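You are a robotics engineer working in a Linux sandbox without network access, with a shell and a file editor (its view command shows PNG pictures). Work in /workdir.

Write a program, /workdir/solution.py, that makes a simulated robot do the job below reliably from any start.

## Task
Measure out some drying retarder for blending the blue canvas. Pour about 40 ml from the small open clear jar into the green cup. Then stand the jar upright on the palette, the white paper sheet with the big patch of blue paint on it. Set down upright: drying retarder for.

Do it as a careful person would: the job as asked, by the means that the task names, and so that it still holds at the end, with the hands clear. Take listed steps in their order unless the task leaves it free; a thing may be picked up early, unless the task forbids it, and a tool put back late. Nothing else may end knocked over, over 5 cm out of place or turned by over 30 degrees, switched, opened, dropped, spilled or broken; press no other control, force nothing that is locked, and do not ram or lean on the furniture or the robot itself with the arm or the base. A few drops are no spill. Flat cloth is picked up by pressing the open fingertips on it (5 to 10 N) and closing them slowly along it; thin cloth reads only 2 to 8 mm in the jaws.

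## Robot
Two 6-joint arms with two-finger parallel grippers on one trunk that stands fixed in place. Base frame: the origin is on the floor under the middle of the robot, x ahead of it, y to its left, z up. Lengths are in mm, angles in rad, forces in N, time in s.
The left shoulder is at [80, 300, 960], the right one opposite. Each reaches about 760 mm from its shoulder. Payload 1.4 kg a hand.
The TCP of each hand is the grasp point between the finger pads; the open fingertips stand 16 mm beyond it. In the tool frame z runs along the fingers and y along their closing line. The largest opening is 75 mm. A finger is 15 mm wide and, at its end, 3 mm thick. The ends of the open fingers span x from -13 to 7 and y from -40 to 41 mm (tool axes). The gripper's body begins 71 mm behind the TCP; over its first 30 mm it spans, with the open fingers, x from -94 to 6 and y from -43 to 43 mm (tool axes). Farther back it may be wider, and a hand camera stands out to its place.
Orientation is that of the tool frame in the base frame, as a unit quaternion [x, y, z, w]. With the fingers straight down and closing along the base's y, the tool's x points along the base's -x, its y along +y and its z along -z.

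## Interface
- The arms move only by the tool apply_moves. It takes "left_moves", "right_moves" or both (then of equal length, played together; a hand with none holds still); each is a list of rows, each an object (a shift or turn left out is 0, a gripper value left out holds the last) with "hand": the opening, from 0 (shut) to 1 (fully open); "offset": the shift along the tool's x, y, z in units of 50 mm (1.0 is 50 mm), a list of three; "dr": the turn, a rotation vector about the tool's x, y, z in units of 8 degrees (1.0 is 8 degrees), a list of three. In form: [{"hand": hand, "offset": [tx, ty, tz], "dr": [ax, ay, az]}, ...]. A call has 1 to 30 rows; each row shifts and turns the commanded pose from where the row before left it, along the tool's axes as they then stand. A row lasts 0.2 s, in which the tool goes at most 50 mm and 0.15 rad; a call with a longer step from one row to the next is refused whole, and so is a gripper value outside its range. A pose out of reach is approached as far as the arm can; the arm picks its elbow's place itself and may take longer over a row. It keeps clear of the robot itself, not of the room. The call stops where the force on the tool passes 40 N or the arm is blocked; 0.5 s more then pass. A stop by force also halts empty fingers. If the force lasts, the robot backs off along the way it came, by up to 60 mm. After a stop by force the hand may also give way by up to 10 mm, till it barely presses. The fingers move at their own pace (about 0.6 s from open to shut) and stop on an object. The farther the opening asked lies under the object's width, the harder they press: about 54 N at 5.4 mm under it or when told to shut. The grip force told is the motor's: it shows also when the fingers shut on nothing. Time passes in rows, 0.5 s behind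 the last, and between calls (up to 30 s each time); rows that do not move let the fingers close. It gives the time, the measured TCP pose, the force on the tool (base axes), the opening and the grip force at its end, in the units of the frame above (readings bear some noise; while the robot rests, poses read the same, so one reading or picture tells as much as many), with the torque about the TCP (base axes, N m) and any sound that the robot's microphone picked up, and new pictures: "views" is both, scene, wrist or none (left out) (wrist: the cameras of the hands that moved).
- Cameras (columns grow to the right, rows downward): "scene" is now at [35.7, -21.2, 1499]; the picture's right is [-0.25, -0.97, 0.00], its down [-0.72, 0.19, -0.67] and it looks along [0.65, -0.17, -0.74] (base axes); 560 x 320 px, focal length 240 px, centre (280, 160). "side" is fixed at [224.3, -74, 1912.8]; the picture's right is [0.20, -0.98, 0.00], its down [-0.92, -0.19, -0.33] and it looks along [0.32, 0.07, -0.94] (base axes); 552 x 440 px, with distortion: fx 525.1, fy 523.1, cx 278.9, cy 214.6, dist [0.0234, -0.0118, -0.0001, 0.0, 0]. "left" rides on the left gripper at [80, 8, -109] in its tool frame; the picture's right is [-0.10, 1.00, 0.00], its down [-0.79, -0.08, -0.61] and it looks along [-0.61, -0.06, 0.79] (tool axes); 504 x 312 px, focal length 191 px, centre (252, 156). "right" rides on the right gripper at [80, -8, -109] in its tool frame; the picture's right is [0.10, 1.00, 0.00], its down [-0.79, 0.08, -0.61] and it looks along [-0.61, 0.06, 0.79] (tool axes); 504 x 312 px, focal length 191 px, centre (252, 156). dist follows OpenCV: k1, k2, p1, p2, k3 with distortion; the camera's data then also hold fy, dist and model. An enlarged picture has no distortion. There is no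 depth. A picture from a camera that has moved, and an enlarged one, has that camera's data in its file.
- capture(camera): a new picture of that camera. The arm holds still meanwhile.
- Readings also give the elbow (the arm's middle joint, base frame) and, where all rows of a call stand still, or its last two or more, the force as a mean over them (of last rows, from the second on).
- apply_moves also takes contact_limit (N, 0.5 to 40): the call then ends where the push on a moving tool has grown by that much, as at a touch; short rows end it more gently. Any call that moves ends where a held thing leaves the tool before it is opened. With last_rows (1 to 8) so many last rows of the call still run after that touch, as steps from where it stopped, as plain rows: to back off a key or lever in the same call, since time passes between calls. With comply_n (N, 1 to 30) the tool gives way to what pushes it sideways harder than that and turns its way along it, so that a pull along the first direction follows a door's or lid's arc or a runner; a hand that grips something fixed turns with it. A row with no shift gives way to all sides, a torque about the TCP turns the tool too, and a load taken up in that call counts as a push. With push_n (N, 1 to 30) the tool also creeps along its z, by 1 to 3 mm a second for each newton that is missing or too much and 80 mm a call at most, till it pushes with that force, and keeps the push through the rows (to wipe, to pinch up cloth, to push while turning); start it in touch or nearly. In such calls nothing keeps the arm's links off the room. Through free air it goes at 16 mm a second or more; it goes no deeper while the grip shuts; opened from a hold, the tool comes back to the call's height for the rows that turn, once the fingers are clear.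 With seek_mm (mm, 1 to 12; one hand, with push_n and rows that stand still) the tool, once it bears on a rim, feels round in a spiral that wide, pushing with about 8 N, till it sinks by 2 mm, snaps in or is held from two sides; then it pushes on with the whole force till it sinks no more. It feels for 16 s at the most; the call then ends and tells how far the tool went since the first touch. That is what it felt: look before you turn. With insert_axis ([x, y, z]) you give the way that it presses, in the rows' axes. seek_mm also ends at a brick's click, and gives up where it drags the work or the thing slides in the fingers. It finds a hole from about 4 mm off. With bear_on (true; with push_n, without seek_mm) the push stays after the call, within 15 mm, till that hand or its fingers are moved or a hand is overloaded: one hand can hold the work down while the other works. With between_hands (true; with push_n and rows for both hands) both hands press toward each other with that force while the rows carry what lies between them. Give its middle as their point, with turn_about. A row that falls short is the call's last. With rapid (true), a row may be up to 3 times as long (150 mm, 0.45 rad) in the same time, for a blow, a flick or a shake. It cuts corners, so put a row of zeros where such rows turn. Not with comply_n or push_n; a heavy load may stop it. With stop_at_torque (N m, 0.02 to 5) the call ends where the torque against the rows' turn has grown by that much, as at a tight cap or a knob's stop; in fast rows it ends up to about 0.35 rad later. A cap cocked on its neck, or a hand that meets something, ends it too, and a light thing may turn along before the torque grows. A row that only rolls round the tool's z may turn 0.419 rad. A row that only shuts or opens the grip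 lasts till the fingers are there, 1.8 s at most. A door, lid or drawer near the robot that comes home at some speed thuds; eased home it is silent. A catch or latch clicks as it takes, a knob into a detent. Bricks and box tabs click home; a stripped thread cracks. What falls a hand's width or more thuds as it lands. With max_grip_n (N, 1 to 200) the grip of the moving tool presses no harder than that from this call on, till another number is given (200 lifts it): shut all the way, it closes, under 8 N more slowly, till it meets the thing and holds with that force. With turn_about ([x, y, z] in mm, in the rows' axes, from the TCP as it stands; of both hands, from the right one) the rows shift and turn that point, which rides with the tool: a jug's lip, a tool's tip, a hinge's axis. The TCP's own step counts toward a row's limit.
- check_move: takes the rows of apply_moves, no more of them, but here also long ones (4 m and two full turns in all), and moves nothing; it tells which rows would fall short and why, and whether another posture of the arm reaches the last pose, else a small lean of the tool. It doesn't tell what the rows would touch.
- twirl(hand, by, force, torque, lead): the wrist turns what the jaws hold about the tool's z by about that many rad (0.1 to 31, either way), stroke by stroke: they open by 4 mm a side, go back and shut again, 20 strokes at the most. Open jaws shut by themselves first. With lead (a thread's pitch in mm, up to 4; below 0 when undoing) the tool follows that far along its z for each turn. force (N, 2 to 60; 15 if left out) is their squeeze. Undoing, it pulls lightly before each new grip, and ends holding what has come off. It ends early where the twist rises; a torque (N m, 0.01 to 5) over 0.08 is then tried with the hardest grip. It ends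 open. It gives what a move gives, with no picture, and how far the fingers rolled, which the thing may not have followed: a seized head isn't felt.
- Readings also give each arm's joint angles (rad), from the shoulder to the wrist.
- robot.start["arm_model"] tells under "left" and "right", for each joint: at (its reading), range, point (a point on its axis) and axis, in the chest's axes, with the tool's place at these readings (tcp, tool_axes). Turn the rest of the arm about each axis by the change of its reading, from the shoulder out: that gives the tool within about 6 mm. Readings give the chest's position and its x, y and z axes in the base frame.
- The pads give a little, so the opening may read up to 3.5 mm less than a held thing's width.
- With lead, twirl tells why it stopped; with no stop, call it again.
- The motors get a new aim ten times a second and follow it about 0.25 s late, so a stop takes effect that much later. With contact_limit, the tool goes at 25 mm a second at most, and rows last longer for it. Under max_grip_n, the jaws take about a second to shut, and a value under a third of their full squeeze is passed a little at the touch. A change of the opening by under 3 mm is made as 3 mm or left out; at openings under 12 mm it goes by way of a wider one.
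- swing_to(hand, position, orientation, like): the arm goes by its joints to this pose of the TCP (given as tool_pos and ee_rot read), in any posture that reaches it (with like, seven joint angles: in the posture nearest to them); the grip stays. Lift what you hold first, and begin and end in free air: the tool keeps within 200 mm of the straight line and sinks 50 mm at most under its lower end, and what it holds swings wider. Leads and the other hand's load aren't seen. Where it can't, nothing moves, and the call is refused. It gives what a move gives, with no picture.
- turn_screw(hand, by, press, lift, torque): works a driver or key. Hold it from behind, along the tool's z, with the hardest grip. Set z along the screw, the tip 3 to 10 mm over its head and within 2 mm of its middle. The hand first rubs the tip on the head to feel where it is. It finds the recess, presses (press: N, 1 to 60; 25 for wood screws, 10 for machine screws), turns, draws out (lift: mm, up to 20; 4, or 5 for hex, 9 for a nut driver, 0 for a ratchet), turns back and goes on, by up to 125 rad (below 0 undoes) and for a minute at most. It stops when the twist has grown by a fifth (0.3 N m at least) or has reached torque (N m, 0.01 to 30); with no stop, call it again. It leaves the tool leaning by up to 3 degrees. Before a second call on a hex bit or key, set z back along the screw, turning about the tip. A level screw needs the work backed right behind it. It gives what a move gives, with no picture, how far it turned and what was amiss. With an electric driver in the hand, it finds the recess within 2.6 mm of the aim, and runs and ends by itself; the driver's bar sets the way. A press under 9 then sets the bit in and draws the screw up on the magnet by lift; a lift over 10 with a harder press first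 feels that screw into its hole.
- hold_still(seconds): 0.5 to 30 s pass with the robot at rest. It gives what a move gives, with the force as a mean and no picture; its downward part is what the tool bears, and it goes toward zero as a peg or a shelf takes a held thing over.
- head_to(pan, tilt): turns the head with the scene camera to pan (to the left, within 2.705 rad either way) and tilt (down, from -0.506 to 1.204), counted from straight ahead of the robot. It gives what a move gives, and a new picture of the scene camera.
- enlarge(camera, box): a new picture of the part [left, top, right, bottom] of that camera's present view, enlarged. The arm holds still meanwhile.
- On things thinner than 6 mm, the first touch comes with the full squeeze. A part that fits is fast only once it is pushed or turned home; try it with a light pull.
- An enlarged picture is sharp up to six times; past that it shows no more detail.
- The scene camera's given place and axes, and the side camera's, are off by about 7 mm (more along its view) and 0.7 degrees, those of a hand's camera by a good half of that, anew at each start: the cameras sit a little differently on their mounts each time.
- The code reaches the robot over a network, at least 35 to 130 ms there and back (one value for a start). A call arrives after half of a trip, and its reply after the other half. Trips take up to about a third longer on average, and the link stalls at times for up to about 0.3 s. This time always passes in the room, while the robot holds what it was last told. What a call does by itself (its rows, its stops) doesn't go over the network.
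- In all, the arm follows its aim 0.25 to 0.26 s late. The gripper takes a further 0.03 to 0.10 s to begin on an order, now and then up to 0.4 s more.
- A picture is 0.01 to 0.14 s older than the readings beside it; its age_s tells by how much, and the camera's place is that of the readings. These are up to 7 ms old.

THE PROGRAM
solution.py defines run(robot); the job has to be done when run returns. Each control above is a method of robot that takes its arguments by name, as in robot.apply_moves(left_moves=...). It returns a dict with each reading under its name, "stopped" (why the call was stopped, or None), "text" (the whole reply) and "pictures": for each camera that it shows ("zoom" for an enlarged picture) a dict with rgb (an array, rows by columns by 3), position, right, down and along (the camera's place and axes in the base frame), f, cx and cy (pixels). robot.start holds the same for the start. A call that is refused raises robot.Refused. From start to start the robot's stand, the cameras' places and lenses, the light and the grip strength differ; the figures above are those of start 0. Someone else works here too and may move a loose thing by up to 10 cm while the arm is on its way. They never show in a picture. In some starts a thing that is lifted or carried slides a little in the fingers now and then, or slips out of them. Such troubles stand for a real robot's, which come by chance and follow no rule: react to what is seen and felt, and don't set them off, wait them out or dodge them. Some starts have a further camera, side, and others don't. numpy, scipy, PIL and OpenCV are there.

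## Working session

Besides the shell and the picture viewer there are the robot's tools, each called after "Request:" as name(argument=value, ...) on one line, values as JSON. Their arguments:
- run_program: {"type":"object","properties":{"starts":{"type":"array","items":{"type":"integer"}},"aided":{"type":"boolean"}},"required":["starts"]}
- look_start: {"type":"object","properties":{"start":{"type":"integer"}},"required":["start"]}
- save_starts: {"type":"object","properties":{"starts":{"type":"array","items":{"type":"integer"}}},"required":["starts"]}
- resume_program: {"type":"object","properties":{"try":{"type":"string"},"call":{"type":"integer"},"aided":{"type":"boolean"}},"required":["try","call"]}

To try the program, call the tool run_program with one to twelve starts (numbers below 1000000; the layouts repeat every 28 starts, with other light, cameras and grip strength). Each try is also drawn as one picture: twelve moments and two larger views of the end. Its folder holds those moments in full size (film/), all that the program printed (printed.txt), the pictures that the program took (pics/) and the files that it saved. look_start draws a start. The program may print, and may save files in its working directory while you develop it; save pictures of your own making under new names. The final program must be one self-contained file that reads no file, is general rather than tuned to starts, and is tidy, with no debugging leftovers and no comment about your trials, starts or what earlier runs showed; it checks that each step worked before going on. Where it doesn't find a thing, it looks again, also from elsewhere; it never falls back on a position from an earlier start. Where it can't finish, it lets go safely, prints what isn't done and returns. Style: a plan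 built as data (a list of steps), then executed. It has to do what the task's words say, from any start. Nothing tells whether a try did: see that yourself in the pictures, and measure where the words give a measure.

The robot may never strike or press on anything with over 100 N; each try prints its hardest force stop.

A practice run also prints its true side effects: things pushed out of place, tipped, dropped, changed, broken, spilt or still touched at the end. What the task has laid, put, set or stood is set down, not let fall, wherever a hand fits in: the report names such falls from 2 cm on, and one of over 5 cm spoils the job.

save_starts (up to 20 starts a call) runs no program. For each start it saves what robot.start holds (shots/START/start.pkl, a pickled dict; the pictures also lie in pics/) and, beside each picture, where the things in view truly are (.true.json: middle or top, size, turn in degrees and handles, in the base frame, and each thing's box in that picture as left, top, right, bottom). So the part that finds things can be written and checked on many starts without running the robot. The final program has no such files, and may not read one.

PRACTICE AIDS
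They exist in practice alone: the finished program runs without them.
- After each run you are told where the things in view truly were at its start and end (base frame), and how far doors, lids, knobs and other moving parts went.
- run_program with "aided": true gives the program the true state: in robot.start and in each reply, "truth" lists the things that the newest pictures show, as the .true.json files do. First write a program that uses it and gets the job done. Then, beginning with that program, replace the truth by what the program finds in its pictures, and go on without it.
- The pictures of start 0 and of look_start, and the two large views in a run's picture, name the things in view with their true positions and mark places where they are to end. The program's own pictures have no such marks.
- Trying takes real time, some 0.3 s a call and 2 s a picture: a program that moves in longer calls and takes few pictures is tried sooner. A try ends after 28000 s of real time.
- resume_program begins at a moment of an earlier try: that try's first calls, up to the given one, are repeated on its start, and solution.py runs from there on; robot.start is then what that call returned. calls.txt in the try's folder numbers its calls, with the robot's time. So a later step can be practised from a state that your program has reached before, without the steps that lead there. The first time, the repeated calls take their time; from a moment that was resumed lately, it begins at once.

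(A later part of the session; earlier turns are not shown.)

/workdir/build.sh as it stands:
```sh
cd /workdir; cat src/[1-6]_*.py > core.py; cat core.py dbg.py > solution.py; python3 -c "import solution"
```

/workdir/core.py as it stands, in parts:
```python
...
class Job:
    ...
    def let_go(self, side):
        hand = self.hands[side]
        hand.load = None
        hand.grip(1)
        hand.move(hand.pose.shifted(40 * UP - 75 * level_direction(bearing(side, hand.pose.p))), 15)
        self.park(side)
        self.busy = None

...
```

```bash
cd /workdir && ls && wc -l solution.py core.py good_v1.py && cmp solution.py core.py && cat verify.py
```

```text
build.sh
core.py
dbg.py
draw.py
exp.py
fits.pkl
good_v1.py
inject.py
kin.py
last.sh
leads.py
lib.py
mont.py
pics
plot.py
runs
shots
show.py
solution.py
spill.py
src
start0
summ.py
t1.py
t10.py
t11.py
t12.py
t13.py
t14.py
t15.py
t16.py
t17.py
t18.py
t19.py
t2.py
t20.py
t21.py
t22.py
t23.py
t24.py
t25.py
t3.py
t4.py
t5.py
t6.py
t7.py
t8.py
t9.py
tools.py
verify.py
view
vis.py
   916 solution.py
   916 core.py
   899 good_v1.py
  2731 total
"""Independent check from a try's saved head pictures: jar volume at each survey."""
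from core import *
import json,glob,sys
def load(f):
    j=json.load(open(f[:-3]+'json')); j['rgb']=cv2.imread(f)[:,:,::-1].copy(); return View.of(j)
def volumes(run):
    fs=[f for f in sorted(glob.glob(f'runs/{run}/pics/*.png'),key=lambda f:int(f.split('/')[-1].split('_')[0])) if '/000_' not in f]; out=[]
    for i,f in enumerate(fs):
        if f.endswith('_scene.png') and i+3<len(fs):
            v=load(fs[i+3])
            if v.pose.p[2]<1400: continue
            ray=v.ray(np.array(v.rgb.shape[1::-1])/2); g=Pose(v.pose.p+ray*(901-v.pose.p[2])/ray[2]-41*UP)
            sc,j=JAR.fit(v,g,10,30,0); c,z=level_from_above(v,j); out.append((sc,c,volume_at_level(z)))
    return out
if __name__=='__main__':
    for run in sys.argv[1:]:
        o=volumes(run); vs=[x[2] for x in o[:-1]]
        print(run,'vol',' '.join('%.1f'%x for x in vs),'=> poured %.1f'%(vs[0]-vs[-1]),'| scores',' '.join('%.2f'%x[0] for x in o),'|',open(f'runs/{run}/printed.txt').read().strip().replace('\n',' ')[:0])
```

```bash
cd /workdir && sed -n 1,520p solution.py
```

```text
"""Pour 40 ml of drying retarder into the green cup, then stand the jar on the palette.

The left hand pours and the right hand, which reaches the palette, sets the jar down.
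The amount is measured by the fall of the level in the jar. Lengths are in mm.
"""
import contextlib
import functools
import math
from collections import namedtuple

import cv2
import numpy as np
from scipy.spatial.transform import Rotation

UP = np.array([0.0, 0.0, 1.0])
SHOULDERS = {"left": np.array([60.0, 300.0]), "right": np.array([60.0, -300.0])}


# ------------------------------------------------------------------ geometry

def unit(v):
    return v / np.linalg.norm(v, axis=-1, keepdims=True)


def turn(axis, degrees):
    return Rotation.from_rotvec(np.asarray(axis, float) * math.radians(degrees)).as_matrix()


def turn_vector(matrix):
    """The rotation vector of a matrix, in degrees."""
    return np.degrees(Rotation.from_matrix(matrix).as_rotvec())


def level_direction(heading):
    return turn(UP, heading)[:, 0]


def heading_of(v):
    return math.degrees(math.atan2(v[1], v[0]))


def circle(radius, first, last, step):
    """Points of a level arc around the origin, between two headings."""
    a = np.radians(np.arange(first, last, step))
    return radius * np.column_stack([np.cos(a), np.sin(a), 0 * a])


def angle_between(a, b):
    return math.degrees(math.acos(np.clip(a @ b, -1, 1)))


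def leaning(axis):
    """The shortest turn that takes the vertical to this axis."""
    return turn(unit(np.cross(UP, axis) + 1e-12), angle_between(UP, axis))


def pointing(heading, pitch):
    """A hand that points along a heading, pitched up from straight down."""
    return turn(UP, heading) @ turn([0, 1, 0], -pitch) @ np.diag([-1.0, 1.0, -1.0])


class Pose:
    def __init__(self, p=(0, 0, 0), R=np.eye(3)):
        self.p, self.R = np.array(p, float), Rotation.from_matrix(R).as_matrix()

    def __matmul__(self, other):
        return Pose(self.at(other.p), self.R @ other.R)

    def inv(self):
        return Pose(-self.R.T @ self.p, self.R.T)

    def at(self, point):
        return self.p + np.asarray(point, float) @ self.R.T

    def shifted(self, by):
        return Pose(self.p + by, self.R)

    def facing(self, heading):
        """The same place and z axis, with the x axis toward a heading."""
        return Pose(self.p, leaning(self.axis) @ turn(UP, heading))

    def toward(self, other, share):
        return Pose(self.p + share * (other.p - self.p),
                    turn(turn_vector(other.R @ self.R.T), share) @ self.R)

    def gap(self, other):
        """Distance and angle to another pose."""
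        return np.linalg.norm(other.p - self.p), np.linalg.norm(turn_vector(other.R @ self.R.T))

    @property
    def axis(self):
        return self.R[:, 2]


# ------------------------------------------------------------------ pictures

class View:
    """A picture with the pose of its camera (x right, y down, z along)."""

    def __init__(self, rgb, pose, f, centre):
        self.rgb, self.pose, self.f, self.centre = rgb, pose, f, centre

    @classmethod
    def of(cls, picture):
        axes = np.column_stack([picture["right"], picture["down"], picture["along"]])
        centre = np.array([picture["cx"], picture["cy"]], float)
        return cls(picture["rgb"], Pose(picture["position"], axes), picture["f"], centre)

    def posed(self, pose):
        return View(self.rgb, pose, self.f, self.centre)

    def within(self, frame):
        return self.posed(frame.inv() @ self.pose)

    def project(self, points):
        local = (np.asarray(points, float) - self.pose.p) @ self.pose.R
        return self.centre + self.f * local[..., :2] / np.maximum(local[..., 2:], 1)

    def ray(self, pixel):
        return self.pose.R @ np.append((pixel - self.centre) / self.f, 1)

    def scale(self, point):
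        """Pixels per mm at a point."""
        return self.f / max((point - self.pose.p) @ self.pose.axis, 1)

    def box(self, point, radius):
        """The part of the picture to enlarge for a ball around a point."""
        size = np.array(self.rgb.shape[1::-1], float)
        half = size / 2 * np.clip(2 * radius * self.scale(point) / size[1], 1 / 6, 1)
        middle = np.clip(self.project(point), half, size - half)
        return [int(round(v)) for v in (*(middle - half), *(middle + half))]

    def log_colour(self):
        return np.log(self.rgb.astype(np.float32) + 30)


def blur(image, sigma):
    return cv2.GaussianBlur(image, (0, 0), max(sigma, 0.5))


def sample(image, pixels):
    flat = (pixels - 0.5).reshape(-1, pixels.shape[-2], 2).astype(np.float32)
    parts = [cv2.remap(image, flat[i:i + 30000], None, cv2.INTER_LINEAR) for i in range(0, len(flat), 30000)]
    return np.concatenate(parts).reshape(pixels.shape[:-1] + image.shape[2:])


def blobs(mask, least):
    """The pixels (column, row) of each connected part of a mask, the largest first."""
    _, labels, stats, _ = cv2.connectedComponentsWithStats(mask.astype(np.uint8))
    order = [k for k in 1 + np.argsort(-stats[1:, 4]) if stats[k, 4] >= least]
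    return [np.argwhere(labels == k)[:, ::-1] + 0.5 for k in order[:5]]


def climb(score, start, spread, stages):
    """Random search for the best parameters, in stages of (step size, data)."""
    rng, best = np.random.default_rng(0), start[None]
    for step, data in stages:
        for _ in range(3):
            noise = step * rng.normal(size=(150, len(spread))) @ spread
            tried = np.vstack([best, best[rng.integers(0, len(best), 150)] + noise])
            scores = score(data, tried)
            best = tried[np.argsort(-scores)[:8]]
    return float(scores.max()), best[0]


def edge_field(image, scale):
    """Per pixel: cosine and sine of twice the edge direction, and thin dark lines."""
    smooth = blur(image, 0.7)
    gx, gy = cv2.Scharr(smooth, -1, 1, 0) / 32, cv2.Scharr(smooth, -1, 0, 1) / 32
    xx, yy, xy = (gx * gx).sum(2), (gy * gy).sum(2), (gx * gy).sum(2)
    energy = xx + yy + max(8 * np.median(xx + yy), 2e-4)
    width = 2 * int(1.3 * scale + 0.5) + 1
    dark = cv2.morphologyEx(smooth.mean(2), cv2.MORPH_BLACKHAT, np.ones((width, width), np.uint8))
    field = np.dstack([(xx - yy) / energy, 2 * xy / energy, 2 * dark / (dark + 0.25)])
    return field - 0.8 * blur(field, 5 * scale)


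class RoundThing:
    """The outline of a round vessel, and its fit to a picture.

    rings: radius, height, arc (degrees from the side that faces the camera), weight as an
    edge, weight as a dark line. sides: two points (radius, height) and a weight.
    A placement is a row: x, y and z of the base, and the lean toward x and y in degrees.
    """

    def __init__(self, height, rings, sides):
        self.height, self.rings, self.sides = height, rings, sides

    @staticmethod
    def axes(placements):
        return unit(np.column_stack([np.radians(placements[:, 3:]), np.ones(len(placements))]))

    def outline(self, eye, placements):
        base, axis = placements[:, :3], self.axes(placements)
        eye_height = ((eye - base) * axis).sum(1, keepdims=True)
        front = eye - base - eye_height * axis
        eye_range = np.linalg.norm(front, axis=1, keepdims=True)
        points, tangents, weights = [], [], []

        def add(point, tangent, weight):
            parts = np.broadcast_arrays(*point, *tangent, eye_range)
            points.append(np.stack(parts[:3], -1))
            tangents.append(np.stack(parts[3:6], -1))
            weights.extend([weight] * parts[0].shape[1])

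        for r, z, arc, edge, dark in self.rings:
            a = np.radians(np.arange(arc[0] + 4, arc[1], 8))
            add((r * np.cos(a), r * np.sin(a), z), (-np.sin(a), np.cos(a), 0), (edge, dark))
        for low, high, edge in self.sides:
            r, z = np.linspace(low, high, max(3, int((high[1] - low[1]) / 3))).T
            slope = (high[0] - low[0]) / (high[1] - low[1])
            cos = np.clip((r + slope * (eye_height - z)) / eye_range, -0.95, 0.95)
            for sin in (np.sqrt(1 - cos ** 2), -np.sqrt(1 - cos ** 2)):
                add((r * cos, r * sin, z), (slope * cos, slope * sin, 1), (edge, 0))
        frames = np.stack([unit(front), np.cross(axis, unit(front)), axis], 1)
        return (base[:, None] + np.hstack(points) @ frames, np.hstack(tangents) @ frames,
                np.array(weights) / np.sum(weights))

    def template(self, view, placements):
        points, tangents, weights = self.outline(view.pose.p, placements)
        pixels = view.project(points)
        tx, ty = np.moveaxis(unit(view.project(points + 0.1 * tangents) - pixels), -1, 0)
        edge, dark = weights.T
        return pixels, np.stack([edge * (ty * ty - tx * tx), -2 * edge * tx * ty, dark + 0 * tx], -1)

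    def scores(self, view, field, placements):
        pixels, weights = self.template(view, placements)
        return (sample(field, pixels) * weights).sum((1, 2))

    def fit(self, view, guess, shift, depth, lean):
        """Score and pose of the best match within a shift, a depth and a lean of the guess."""
        view, middle = view.within(guess), 0.55 * self.height
        scale, distance = view.scale(middle * UP), np.linalg.norm(middle * UP - view.pose.p)
        raw = edge_field(view.log_colour(), scale)
        along = unit(middle * UP - view.pose.p)
        across = unit(np.cross(UP, along))
        moves = np.zeros((5, 5))
        moves[:3, :3] = along, across, np.cross(along, across)
        moves[3:, :2], moves[3:, 3:] = -math.radians(middle) * np.eye(2), np.eye(2)

        depths = np.linspace(-depth, depth, 2 * math.ceil(depth / (0.035 * distance)) + 1)
        leans = np.linspace(-lean, lean, 2 * math.ceil(lean / 3) + 1)
        coarse = np.array([(d, 0, 0, a, b) for d in depths for a in leans for b in leans]) @ moves
        steps = np.arange(-shift, shift + 1, max(1.2, shift / 24))
        slides = np.stack(np.meshgrid(steps, steps), -1).reshape(-1, 1, 2)
        stages = [(step, blur(raw, step * scale)) for step in (1.0, 0.7, 0.45)]
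        matches = []
        for placement, pixels, weights in zip(coarse, *self.template(view, coarse)):
            scores = sample(stages[0][1], pixels + slides * scale).reshape(len(slides), -1) @ weights.ravel()
            slide = slides[scores.argmax(), 0] * scale / view.scale(placement[:3] + middle * UP)
            matches.append((scores.max(), placement + np.append(view.pose.R[:, :2] @ slide, [0, 0])))
        seeds = []
        for _, placement in sorted(matches, key=lambda match: -match[0]):
            if all(np.linalg.norm((placement - seed) * [0.5, 0.5, 1, 0.5, 0.5]) > 3 for seed in seeds):
                seeds.append(placement)

        spread = moves * np.array([distance / 70, 0.7, 0.7, min(lean, 1.2), min(lean, 1.2)])[:, None]
        results = [climb(lambda field, tried: self.scores(view, field, tried), seed, spread, stages)
                   for seed in seeds[:5]]
        score, best = max(results, key=lambda result: result[0])
        return score, guess @ Pose(best[:3], leaning(self.axes(best[None])[0]))


JAR_BORE = 32.3                     # the inner radius of the jar's body
NECK_WIDTH, NECK_HEIGHT = 59, 76
JAR = RoundThing(82,
                 rings=[(27.8, 81.4, (-180, 180), 1, 0), (29.2, 66, (-100, 100), 0.7, 1),
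                        (27.8, 66.8, (100, 260), 0.3, 0.3), (33.5, 51.8, (110, 250), 0.7, 0),
                        (32.5, 1, (-80, 80), 0.5, 0)],
                 sides=[((33.5, 6), (33.5, 56), 1.5), ((32.2, 58), (28.2, 64.5), 1), ((28.8, 68), (28.8, 80), 0.7)])
CUP = RoundThing(100,
                 rings=[(36.5, 99.5, (85, 275), 1, 0), (34.5, 100, (-70, 70), 0.6, 0), (27, 0.5, (-80, 80), 1, 0)],
                 sides=[((27.3, 3), (36, 96), 1)])

# The edge of an open finger as its hand's camera sees it, in the tool frame.
FINGER_EDGE = np.array([[6, 58.4, -42.9], [6, 44.6, -11.6], [5.5, 40.4, 15], [5.3, 38.3, 15],
                        [-4.9, 37.5, 12.9], [-18.3, 37.5, -2], [-34.9, 37.5, -30.2]])


def mount_error(view):
    """Score and shift of a hand camera, given in the tool frame, that puts the fingers in place."""
    pieces = np.diff(FINGER_EDGE, axis=0)
    points = (FINGER_EDGE[:-1] + np.linspace(0.1, 0.9, 9)[:, None, None] * pieces).reshape(-1, 3)
    tangents = np.tile(pieces, (9, 1))
    points, tangents = np.vstack([points, points * [1, -1, 1]]), np.vstack([tangents, tangents * [-1, 1, -1]])
    normals = unit(view.project(points + 0.01 * tangents) - view.project(points)) @ [[0, 1], [-1, 0]]
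    grey, scale = view.log_colour().mean(2), view.scale(np.zeros(3))

    def score(stage, shifts):
        (reach, image), pixels = stage, view.project(points - shifts[:, None])
        return np.tanh(4 * (sample(image, pixels + reach * normals) - sample(image, pixels - reach * normals))).mean(1)

    stages = [(step, (step * scale, blur(grey, 0.7 * step * scale))) for step in (1.2, 0.6, 0.3)]
    shifts = np.stack(np.meshgrid(*[np.arange(-12, 12.1, 1.5)] * 3), -1).reshape(-1, 3)
    return climb(score, shifts[score(stages[0][1], shifts).argmax()], 0.8 * np.eye(3), stages)


def green_mask(view):
    red, green, blue = np.moveaxis(blur(view.log_colour(), 0.7), -1, 0)
    return (green - (red + blue) / 2 > 0.1) & (green - np.maximum(red, blue) > 0.04)


def cup_cover(view, cup):
    """The share of the picture's green that lies within the outline of a cup at this pose."""
    rings = np.vstack([circle(r, 0, 360, 10) + z * UP for r, z in ((29, -2), (38.5, 102))])
    green, outline = green_mask(view), cv2.convexHull(view.project(cup.at(rings)).astype(np.int32))
    inside = cv2.fillConvexPoly(np.zeros(green.shape, np.uint8), outline, 1) > 0
    return (green & inside).sum() / max(green.sum(), 0.3 * inside.sum(), 1)


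def cup_candidates(view):
    """Where green blobs would stand if they had the size of the cup."""
    for pixels in blobs(green_mask(view), 60):
        ray = view.ray(pixels.mean(0))
        steep = abs(unit(ray)[2])
        area = 5850 * math.sqrt(1 - steep ** 2) + 3000 * steep
        depth = view.f * math.sqrt(area * np.linalg.norm(ray) / len(pixels))
        yield Pose(view.pose.p + depth * ray - 0.55 * CUP.height * UP)


def jar_candidates(view, centre, span):
    """The best matches of the jar's outline on the table within a span (x, y) of a centre."""
    scale = view.scale(centre)
    field = blur(edge_field(view.log_colour(), scale), 1.3 * scale)
    xs, ys = (np.arange(c - s, c + s, 3.0) for c, s in zip(centre, span))
    rows = [np.array([(x, y, centre[2], 0, 0) for y in ys]) for x in xs]
    scores = np.concatenate([JAR.scores(view, field, row) for row in rows])
    places = np.vstack(rows)[:, :3]
    for _ in range(4):
        best = places[scores.argmax()]
        scores[np.linalg.norm(places - best, axis=1) < 35] = -1
        yield Pose(best)


def level_from_above(view, jar):
    """Contrast and height of the liquid's surface, which shows as a faintly green disc."""
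    view = view.within(jar.facing(heading_of(view.pose.p - jar.p)))
    tint = blur(view.log_colour() @ np.float32([-0.5, 1, -0.5]), 0.8)
    levels = np.arange(6, 58, 0.1)

    def along(radius, arc):
        return sample(tint, view.project(circle(radius, *arc, 1.5) + levels[:, None, None] * UP)).mean(1)

    contrast = sum(along(JAR_BORE - d, arc) - along(JAR_BORE + d, arc)
                   for d in (0.5, 1, 1.5) for arc in ((-50, 50), (140, 220))) / 3
    return contrast.max(), levels[contrast.argmax()]


def level_in_hand(view, jar, lowest, highest):
    """Contrast and height of the liquid's edge on the far wall of the held jar."""
    view, up = view.within(jar), jar.R.T @ UP
    front = heading_of(view.pose.p)
    ring = circle(JAR_BORE, front + 135, front + 200, 0.5)
    ring[:, 2] = -(ring @ up) / up[2]
    levels, colour = np.arange(lowest, highest, 0.1), blur(view.log_colour(), 0.6)

    def wall(rise, channels):
        pixels = view.project(ring + (levels + rise)[:, None, None] * UP)
        return cv2.blur(sample(colour, pixels) @ np.float32(channels), (15, 5))

    grey, green = [1 / 3] * 3, [-0.5, 1, -0.5]
    dark_line = np.tanh(((wall(-0.7, grey) + wall(0.7, grey)) / 2 - wall(0, grey)) / 0.03)
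    tint_step = np.tanh((wall(-0.3, green) - wall(1.7, green)) / 0.015)
    contrast = (dark_line + tint_step).mean(1) / 2
    return contrast.max(), levels[contrast.argmax()]


def table_map(view, centre, span):
    """Points of the table, 2 mm apart, within a span (x, y) of a centre, and their colours."""
    xs, ys = (np.arange(c - s, c + s, 2.0) for c, s in zip(centre, span))
    grid = np.stack(np.meshgrid(xs, ys, [centre[2]]), -1)[:, :, 0]
    return grid, sample(view.log_colour(), view.project(grid))


def free_place(view, near, allowed):
    """The allowed place, not far from a given one, that has the barest table around it."""
    grid, colours = table_map(view, near, (220, 220))
    distance = np.linalg.norm(grid - near, axis=-1)
    table = np.percentile(colours[distance < 90], 70, axis=0)
    disc = cv2.getStructuringElement(cv2.MORPH_ELLIPSE, (55, 55)).astype(np.float32)
    clutter = cv2.filter2D(np.float32(np.abs(colours - table).max(2) > 0.2), -1, disc / disc.sum())
    cost = np.where(allowed(grid) & (distance < 160), clutter + distance / 3000, 1)
    return grid.reshape(-1, 3)[cost.argmin()] if cost.min() < 0.2 else None


def bare_spot(view, centre, span):
    """The bare paper between the palette's two patches of paint, or None if they don't show."""
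    grid, colours = table_map(view, centre, span)
    red, green, blue = np.moveaxis(colours, -1, 0)
    blueness = blue - (red + green) / 2
    blueness -= np.median(blueness)
    disc = cv2.getStructuringElement(cv2.MORPH_ELLIPSE, (7, 7))
    paint = cv2.morphologyEx((blueness > 0.7).astype(np.uint8), cv2.MORPH_OPEN, disc[::2, ::2])
    for pixels in blobs(cv2.morphologyEx(paint, cv2.MORPH_CLOSE, disc), 900):
        hull = cv2.fillConvexPoly(np.zeros_like(paint), cv2.convexHull(pixels.astype(np.int32)), 1)
        points = grid[hull > 0, :2]
        variances, axes = np.linalg.eigh(np.cov(points.T))
        width, length = 4 * np.sqrt(variances)
        if not (65 < width < 115 and 125 < length < 190):
            continue
        middle, across = points.mean(0), axes[:, 0]
        across = max((across, -across),
                     key=lambda side: blueness[np.linalg.norm(grid[..., :2] - middle - 72 * side, axis=-1) < 25].sum())
        along = np.array([-across[1], across[0]])
        return np.append(middle - 65 * along + 57 * across, centre[2])
    return None


# ------------------------------------------------------------------ the liquid

JAR_INSIDE = np.array([(2, 30), (5, JAR_BORE), (56, JAR_BORE), (65, 27.3), (82, 27.3)])   # height, radius
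LIP = np.array([27.3, 0, 82])
HEIGHTS = np.arange(JAR_INSIDE[0, 0] + 0.25, JAR_INSIDE[-1, 0], 0.5)
RADII = np.interp(HEIGHTS, *JAR_INSIDE.T)
VOLUMES = np.cumsum(np.pi * RADII ** 2) * 0.5 / 1000
TILTS = np.arange(5, 89, 0.5)
ML_PER_DEGREE = 3.7         # what more tilt pours once the liquid stands at the lip


def volume_at_level(level):
    return np.interp(level, HEIGHTS + 0.25, VOLUMES)


def level_of_volume(volume):
    return np.interp(volume, VOLUMES, HEIGHTS + 0.25)


def volume_at_tilt(tilt):
    """The ml that stay in the jar at a tilt."""
    chord = np.clip((LIP[0] - (LIP[2] - HEIGHTS) / math.tan(math.radians(tilt))) / RADII, -1, 1)
    return np.sum(RADII ** 2 * (np.arccos(chord) - chord * np.sqrt(1 - chord ** 2))) * 0.5 / 1000


def tilt_for_volume(volume):
    return float(np.interp(-volume, [-volume_at_tilt(tilt) for tilt in TILTS], TILTS))


# ------------------------------------------------------------------ the robot

class Setback(Exception):
    """A step did not work; the plan can be taken up again at an earlier step."""


class Failure(Exception):
    """The job cannot be finished."""


def eased(count):
    share = np.arange(1, count + 1) / count
    return share * share * (3 - 2 * share)


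class Hand:
    """One arm. Its joints are soft, so the command leads the pose by whatever gets it there."""

    def __init__(self, robot, side):
        self.robot, self.side = robot, side
        self.skew = np.eye(3)      # from the tool's axes as read to its true ones
        self.mount = None          # how far the camera sits off its given place
        self.load = None           # the held jar in the tool frame
        self.note(robot.start)
        self.command = self.reading
        self.wide = View.of(robot.start["pictures"][side])
        self.camera = self.reading.inv() @ self.wide.pose

    def note(self, reply):
        rotation = Rotation.from_quat(reply[self.side + "_ee_rot"]).as_matrix()
        self.reading = Pose(reply[self.side + "_tool_pos"], rotation)
        self.opening = reply[self.side + "_opening"]
        if reply["stopped"] or "out of reach" in reply["text"]:
            self.command = self.reading

    @property
    def pose(self):
        return self.reading @ Pose(R=self.skew)

    @property
    def jar(self):
        return self.pose @ self.load

    def play(self, rows, command=None):
        try:
            reply = self.robot.apply_moves(**{self.side + "_moves": rows})
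        except self.robot.Refused as refusal:
            raise Setback(f"a move was refused: {refusal}") from refusal
        self.command, opening = command or self.command, self.opening
        self.note(reply)
        if self.load is not None and (self.opening < 45 or "left the tool" in reply["text"]):
            self.load = None
            raise Setback("the jar slipped out of the fingers")
        if self.load is not None and self.opening < NECK_WIDTH <= opening:
            self.load = self.load @ Pose((self.load.inv().p[2] - NECK_HEIGHT) * UP)
            raise Setback("the jar has slid down to its neck")
        if reply["stopped"]:
            raise Setback(f"the {self.side} arm stopped: {reply['stopped']}")

    def send(self, commands):
        steps = [a.inv() @ b for a, b in zip([self.command] + commands, commands)]
        for first in range(0, len(steps), 30):
            part = steps[first:first + 30]
            rows = [{"offset": (s.p / 50).tolist(), "dr": (turn_vector(s.R) / 8).tolist()} for s in part]
            self.play(rows, functools.reduce(Pose.__matmul__, part, self.command))

    def follow(self, path):
        shift, rotation = self.command.p - self.pose.p, self.command.R @ self.pose.R.T
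        self.send([Pose(pose.p + shift, rotation @ pose.R) for pose in path])

    def move(self, target, pace=30):
        """Go straight to a pose, by at most pace mm a row."""
        distance, angle = self.pose.gap(target)
        count = max(1, math.ceil(1.5 * max(distance, 5.5 * angle) / pace))
        self.follow([self.pose.toward(target, share) for share in eased(count)])

    def reach(self, target, within=3.0, pace=30):
        """Go to a pose and work off what friction leaves undone."""
        for _ in range(4):
            self.move(target, pace)
            distance, angle = self.pose.gap(target)
            if distance < within and angle < within / 2:
                return
```

```bash
cd /workdir && sed -n 520,916p solution.py
```

```text
                return
        if distance > within + 12:
            raise Setback(f"the {self.side} hand ended {distance:.0f} mm off its goal")

    def aim(self, target, rows):
        """Take the command itself to a pose, and tell how far the hand stays above it."""
        command = target @ Pose(R=self.skew.T)
        self.send([self.command.toward(command, share) for share in eased(rows)])
        return self.pose.p[2] - target.p[2]

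    def rest(self, seconds):
        self.play([{}] * round(seconds / 0.2))

    def grip(self, opening):
        self.play([{"hand": opening}])

    def look(self, point, radius):
        camera = self.camera if self.mount is None else self.camera.shifted(self.mount)
        box = self.wide.posed(self.pose @ camera).box(point, radius)
        view = View.of(self.robot.enlarge(camera=self.side, box=box)["pictures"]["zoom"])
        self.reading = view.pose @ self.camera.inv()
        return view.posed(self.pose @ camera)

    def calibrate(self):
        """Place the camera by the open fingers in its picture."""
        if self.mount is None:
            score, shift = mount_error(self.look(self.pose.at([-12, 0, -5]), 50).within(self.pose))
            if score > 0.7:
                self.mount = shift

    def level_by(self, standing):
        """Correct the hand's axes by a thing that stands upright, and give its true pose."""
        relative = self.pose.inv() @ standing
        self.skew = self.reading.R.T @ leaning(standing.axis).T @ self.pose.R
        return self.pose @ relative


class Head:
    def __init__(self, robot):
        self.robot, self.wide = robot, None

    def turn_to(self, pan):
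        self.wide = View.of(self.robot.head_to(pan=pan, tilt=0.85)["pictures"]["scene"])

    def look(self, point, radius):
        return View.of(self.robot.enlarge(camera="scene", box=self.wide.box(point, radius))["pictures"]["zoom"])

    def search(self, finder, name):
        """Run a finder with the head as it stands, then from other directions."""
        for pan in (None, 0.0, 0.35, -0.35):
            if pan is not None:
                self.turn_to(pan)
            found = finder() if self.wide else None
            if found is not None:
                return found
        raise Failure(f"{name} is nowhere to be seen")


# ------------------------------------------------------------------ the job

DOSE = 40                                   # ml
GRIP_PITCH = {"left": 50, "right": 35}      # degrees up from straight down
REACH = {"left": 660, "right": 600}         # from the shoulder to a jar that is gripped so
GRIP_POINT = np.array([6.0, 0.0, 34.0])     # the TCP in the jar's frame, x away from the arm
APPROACH = [((-75, 0, 95), (42, 30, 6), 0.3),    # stops on the way to the grip, the search at each
            ((-75, 0, 80), (20, 24, 4), 0.32),   # and the least score that counts as the jar
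            ((-70, 0, 6), (14, 14, 3), 0.27),
            ((-36, 0, 1), (8, 8, 3), 0.25),
            ((0, 0, 0), (7, 7, 3), 0.25)]
POUR_HEADING = 20                           # degrees left of the way from the shoulder to the cup
POUR_SIDE = 62                              # the jar tips this far left of the hand's heading
CARRY_TILT = 20                             # degrees; shows the hand's camera the liquid's edge
SEEN = 0.25                                 # the least score of a match in the hand


def bearing(side, place):
    return heading_of(place[:2] - SHOULDERS[side])


def beyond_reach(side, place):
    return np.linalg.norm(place[..., :2] - SHOULDERS[side], axis=-1) - REACH[side]


class Job:
    def __init__(self, robot):
        self.head = Head(robot)
        self.hands = {side: Hand(robot, side) for side in SHOULDERS}
        self.busy = None                            # the side of the hand that is over the table
        self.cup = self.jar = self.spot = None      # as the head last saw them
        self.relay = None                           # a free place that both hands reach
        self.offset = np.zeros(3)                   # from the head's places to the gripping hand's
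        self.full = None                            # ml in the jar at first
        self.poured = 0.0                           # ml in the cup
        self.unmeasured = False                     # whether that is only an estimate
        self.placed = False                         # whether the jar was set down on the palette

    # ---- looking with the head

    def find_cup(self):
        for guess in cup_candidates(self.head.wide):
            score, cup = CUP.fit(self.head.look(guess.at(50 * UP), 90), guess, 16, 70, 0)
            if score > 0.4:
                return cup

    def find_jar(self):
        middle = np.array([530, -70, self.cup.p[2]])
        for guess in jar_candidates(self.head.look(middle, 240), middle, (210, 380)):
            view = self.head.look(guess.at(41 * UP), 70)
            score, jar = JAR.fit(view, guess, 10, 25, 0)
            if score > 0.3:
                self.note_level(*level_from_above(view, jar))
                return jar

    def find_spot(self):
        spot = bare_spot(self.head.wide, np.array([600, 0, self.jar.p[2]]), (300, 600))
        if spot is not None:
            return spot - np.clip(beyond_reach("right", spot) + 20, 0, 45) * level_direction(bearing("right", spot))

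    def find_relay(self):
        return free_place(self.head.wide, self.jar.p,
                          lambda places: np.maximum(*(beyond_reach(side, places) for side in REACH)) < -20)

    def note_level(self, contrast, level):
        if self.full is None:
            self.full = volume_at_level(level)
        elif self.unmeasured and 0.015 < contrast < 0.1:
            self.poured = self.full - volume_at_level(level)
        self.unmeasured = False

    def survey(self):
        self.head.turn_to(0.0)
        self.cup = self.head.search(self.find_cup, "the green cup")
        self.jar = self.head.search(self.find_jar, "the jar")
        self.spot = self.head.search(self.find_spot, "the palette")

    def choose_relay(self, side):
        self.relay = self.head.search(self.find_relay, f"a free place for the {side} hand to leave the jar")

    def cup_is_short(self):
        return self.poured < DOSE - 5

    def off_palette(self):
        return not self.placed or np.linalg.norm(self.jar.p - self.spot) > 40

    # ---- taking and setting down

    def park(self, side):
        hand, out = self.hands[side], np.sign(SHOULDERS[side][1])
        hand.move(hand.pose.shifted(max(0, 985 - hand.pose.p[2]) * UP), 45)
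        hand.move(Pose([340, out * 450, 1050], pointing(out * 28, 55)), 45)

    def clear_view(self):
        for side, hand in self.hands.items():
            hand.calibrate()
            self.park(side)

    def let_go(self, side):
        hand = self.hands[side]
        hand.load = None
        hand.grip(1)
        hand.move(hand.pose.shifted(40 * UP - 75 * level_direction(bearing(side, hand.pose.p))), 15)
        self.park(side)
        self.busy = None

    def take_jar(self, side):
        hand, self.busy, self.placed = self.hands[side], side, False
        hand.skew = np.eye(3)
        jar, grip = self.jar.facing(bearing(side, self.jar.p)), Pose(GRIP_POINT, pointing(0, GRIP_PITCH[side]))
        for stop, search, least in APPROACH:
            hand.reach(jar @ grip.shifted(stop), 2.5 if stop[2] < 10 else 8)
            hand.calibrate()
            score, seen = JAR.fit(hand.look(jar.at(41 * UP), 52 + search[0]), jar, *search)
            if score < least:
                raise Setback("the jar is not where it was")
            jar = hand.level_by(seen)
        if hand.pose.gap(jar @ grip)[0] > 3.5:
            hand.reach(jar @ grip, 2.5)
        hand.grip(0)
        if not 60 < hand.opening < 71:
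            raise Setback("the fingers did not close on the jar")
        hand.load = hand.pose.inv() @ jar
        self.check_load(hand, always=True)
        self.offset = hand.jar.p - self.jar.p
        hand.reach(hand.pose.shifted(35 * UP), 5, 12)
        self.check_load(hand)
        self.check_grip(hand)

    @staticmethod
    def check_grip(hand):
        if np.linalg.norm(hand.load.inv().p - GRIP_POINT) > 15:
            raise Setback("the jar has slid too far in the fingers")

    @staticmethod
    def check_load(hand, always=False):
        """See how the jar sits in the fingers, and note it if it has slid."""
        view = hand.look(hand.jar.at(41 * UP), 70)
        score, jar = JAR.fit(view, hand.jar, 10, 7, 3)
        if score < SEEN + 0.07:
            wider = JAR.fit(hand.look(hand.jar.at(30 * UP), 100), hand.jar, 38, 16, 9)
            score, jar = max((score, jar), wider, key=lambda fit: fit[0])
        if score < SEEN:
            return view, hand.jar
        distance, angle = hand.jar.gap(jar)
        if always or distance > 3 or angle > 2:
            hand.load = hand.pose.inv() @ jar
        return view, jar

    @staticmethod
    def carry(hand, jar_pose, within=6, pace=25):
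        hand.reach(jar_pose @ hand.load.inv(), within, pace)

    @staticmethod
    def straighten(hand, rise):
        hand.move(Pose(hand.pose.p + rise * UP, leaning(hand.jar.axis).T @ hand.pose.R), 20)

    def clearance(self, hand):
        """How high the held jar is above the table."""
        return hand.jar.p[2] - (self.jar.p + self.offset)[2]

    def set_down(self, side, place):
        """Lower the jar until the table holds the hand up against its command, then let go."""
        hand = self.hands[side]
        place = Pose(place + self.offset).facing(bearing(side, place))
        self.carry(hand, place.shifted(np.clip(self.clearance(hand), 35, 60) * UP), 6, 18)
        self.check_load(hand)
        self.carry(hand, place.shifted(16 * UP), 3, 12)
        standing = place @ hand.load.inv()
        for depth, rows in ((12, 12), (18, 3), (24, 3), (30, 3), (36, 3), (42, 3)):
            if hand.aim(standing.shifted(-depth * UP), rows) > 10:
                hand.aim(hand.pose.shifted(-4 * UP), 3)
                return self.let_go(side)
        raise Setback("the jar did not meet the table")

    def put_back(self, side):
        self.set_down(side, self.jar.p)

    def pass_on(self, side):
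        self.set_down(side, self.relay)

    def stand_on_palette(self, side):
        self.set_down(side, self.spot)
        self.placed = True

    def free_hand(self):
        """After a setback: put a held jar back, and take the hand out of the way."""
        if self.busy is None:
            return
        hand = self.hands[self.busy]
        if hand.load is None or self.clearance(hand) < 10:
            return self.let_go(self.busy)
        if angle_between(UP, hand.jar.axis) > 15:
            self.straighten(hand, 30)
        self.put_back(self.busy)

    # ---- pouring

    @staticmethod
    def over_cup(cup, tilt):
        """The jar's pose at a tilt, with its lip over the cup and its body clear of the rim."""
        t = math.radians(max(tilt, 1))
        under = min(6 / math.sin(t) + 38 / math.tan(t), 82 * math.cos(t) + 6 * math.sin(t))
        clearance = np.interp(tilt, (20, 45, 70), (38, 28, 18))
        lip, tipped = np.array([-9, 0, CUP.height + max(under + clearance, 37)]), turn([0, 1, 0], tilt)
        spout = Pose(lip - tipped @ LIP, tipped @ turn(UP, -POUR_SIDE))
        return cup @ Pose(R=turn(UP, POUR_HEADING + POUR_SIDE)) @ spout

    @staticmethod
    def beside_cup(cup):
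        return cup @ Pose([-100, -105, CUP.height + 35], turn(UP, -12) @ turn([0, 1, 0], CARRY_TILT))

    def tip(self, hand, cup, start, end, degrees_per_row):
        count = max(1, math.ceil(1.5 * abs(end - start) / degrees_per_row))
        hand.follow([self.over_cup(cup, start + share * (end - start)) @ hand.load.inv() for share in eased(count)])

    @staticmethod
    def sight_cup(hand, cup, search, least):
        view = hand.look(cup.at(50 * UP), 65 + search[0])
        score, seen = CUP.fit(view, cup, *search)
        if score < least or cup_cover(view, seen) < 0.9:
            raise Setback("the cup is not where it was")
        return seen

    def gauge(self, hand, cup, least, most, sure=SEEN):
        """The ml in the held jar, between two bounds, or None if the level doesn't show."""
        self.carry(hand, self.beside_cup(cup), 3)
        hand.rest(1)
        contrast, level = level_in_hand(*self.check_load(hand), level_of_volume(least), level_of_volume(most))
        return volume_at_level(level) if contrast > sure else None

    def line_up(self, hand, cup, dry):
        """Bring the lip over the cup at a tilt at which nothing runs; give the cup as seen there."""
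        self.carry(hand, self.over_cup(cup, CARRY_TILT))
        self.tip(hand, cup, CARRY_TILT, dry, 5)
        self.check_load(hand)
        seen = self.sight_cup(hand, cup, (15, 15, 3), 0.27)
        cup = cup.shifted(seen.at(CUP.height * UP) - cup.at(CUP.height * UP))
        self.carry(hand, self.over_cup(cup, dry), 4)
        return cup

    def pour_to(self, hand, cup, dry, goal):
        """Tip the jar on to a goal, let it run out and tip it back; give the tilt reached."""
        self.tip(hand, cup, dry, goal - 2.5, 1.5)
        self.check_load(hand)
        for _ in range(7):
            short = goal - angle_between(UP, hand.jar.axis)
            if short < 0.3:
                break
            lip = Pose(hand.jar.at(LIP @ turn(UP, -POUR_SIDE)), cup.R @ turn(UP, POUR_HEADING + POUR_SIDE))
            hand.move(lip @ Pose(R=turn([0, 1, 0], 0.8 * short)) @ lip.inv() @ hand.pose, 5)
        hand.rest(3)
        self.check_load(hand)
        reached = angle_between(UP, hand.jar.axis)
        self.tip(hand, cup, reached, CARRY_TILT, 4)
        return reached

    def pour(self, side):
        """Pour well short of the dose first, then add what the level shows to be missing."""
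        hand = self.hands[side]
        cup = self.cup.shifted(self.offset).facing(bearing(side, self.cup.p))
        hand.move(hand.pose.shifted(95 * UP - 50 * level_direction(bearing(side, hand.jar.p))))
        self.carry(hand, self.beside_cup(cup))
        cup = hand.level_by(self.sight_cup(hand, cup, (40, 45, 6), 0.45))
        volume = self.full - self.poured
        volume = self.gauge(hand, cup, volume - 12, volume + 7) or self.gauge(hand, cup, 45, 110, 0.4) or volume
        total, portion = volume + self.poured, max(DOSE - self.poured - 12, 0)
        tilt = tilt_for_volume(volume - portion - 5)
        for _ in range(4):
            self.check_grip(hand)
            volume = total - self.poured
            dry = tilt_for_volume(volume) - 8
            cup = self.line_up(hand, cup, dry)
            self.poured, self.unmeasured = self.poured + portion, True
            tilt = self.pour_to(hand, cup, dry, tilt)
            left = self.gauge(hand, cup, volume - portion - 20, volume + 3)
            if left is not None:
                self.poured, self.unmeasured = total - left, False
            portion = DOSE - self.poured
            if portion < 2.5:
                break
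            tilt += portion / ML_PER_DEGREE
        self.straighten(hand, 0)


# ------------------------------------------------------------------ the plan

Step = namedtuple("Step", "what due hand actions")

PLAN = [
    Step("bring the jar to the left hand",
         lambda job: job.cup_is_short() and beyond_reach("left", job.jar.p) > 0,
         "right", [Job.choose_relay, Job.take_jar, Job.pass_on]),
    Step(f"pour {DOSE} ml into the green cup",
         Job.cup_is_short,
         "left", [Job.take_jar, Job.pour, Job.put_back]),
    Step("bring the jar to the right hand",
         lambda job: job.off_palette() and beyond_reach("right", job.jar.p) > 0,
         "left", [Job.choose_relay, Job.take_jar, Job.pass_on]),
    Step("stand the jar on the palette",
         Job.off_palette,
         "right", [Job.take_jar, Job.stand_on_palette]),
]
ROUNDS = 16


def execute(job):
    """Look, do the first step that is due, and look again, until none is left."""
    job.clear_view()
    for _ in range(ROUNDS):
        try:
            job.free_hand()
            job.survey()
            step = next((step for step in PLAN if step.due(job)), None)
            if step is None:
                return
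            for action in step.actions:
                action(job, step.hand)
        except Setback as setback:
            print(f"Setback: {setback}.")
    raise Failure("there were too many setbacks")


def give_up(job, trouble):
    for _ in range(3):
        with contextlib.suppress(Setback):
            job.free_hand()
    to_do = [step.what for step in PLAN if job.spot is None or step.due(job)]
    print(f"Stopped, as {trouble}. Not done: {'; '.join(to_do) or 'the last check'}.")


def run(robot):
    job = Job(robot)
    try:
        execute(job)
    except (Failure, Setback, robot.Refused) as trouble:
        give_up(job, trouble)
    else:
        print(f"Done: {job.poured:.0f} ml are in the green cup and the jar stands on the palette.")
```

```bash
cd /workdir && ls src && grep -n "clearance = np.interp\|under + clearance\|return self.let_go" src/*.py && python3 - <<'E'
import glob,re
for f in glob.glob('src/[1-6]_*.py'):
    s=open(f).read(); o=s
    s=s.replace("clearance = np.interp(tilt, (20, 45, 70), (38, 28, 18))","gap = np.interp(tilt, (20, 45, 70), (38, 28, 18))")
    s=s.replace("max(under + clearance, 37)","max(under + gap, 37)")
    s=s.replace("""                return self.let_go(side)
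""","""                self.let_go(side)
                return
""")
    s=s.replace("""            return self.let_go(self.busy)
""","""            self.let_go(self.busy)
            return
""")
    if s!=o: open(f,'w').write(s); print('edited',f)
E
cp solution.py /tmp/prev.py; sh build.sh; cp core.py solution.py; diff /tmp/prev.py solution.py; python3 -c "import solution"; awk 'length>120' solution.py | wc -l
```

```text
1_geometry.py
2_vision.py
3_liquid.py
4_robot.py
5_job.py
6_plan.py
src/5_job.py:173:                return self.let_go(side)
src/5_job.py:192:            return self.let_go(self.busy)
src/5_job.py:204:        clearance = np.interp(tilt, (20, 45, 70), (38, 28, 18))
src/5_job.py:205:        lip, tipped = np.array([-9, 0, CUP.height + max(under + clearance, 37)]), turn([0, 1, 0], tilt)
edited src/5_job.py
750c750,751
<                 return self.let_go(side)
---
>                 self.let_go(side)
>                 return
769c770,771
<             return self.let_go(self.busy)
---
>             self.let_go(self.busy)
>             return
781,782c783,784
<         clearance = np.interp(tilt, (20, 45, 70), (38, 28, 18))
<         lip, tipped = np.array([-9, 0, CUP.height + max(under + clearance, 37)]), turn([0, 1, 0], tilt)
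---
>         gap = np.interp(tilt, (20, 45, 70), (38, 28, 18))
>         lip, tipped = np.array([-9, 0, CUP.height + max(under + gap, 37)]), turn([0, 1, 0], tilt)
0
```

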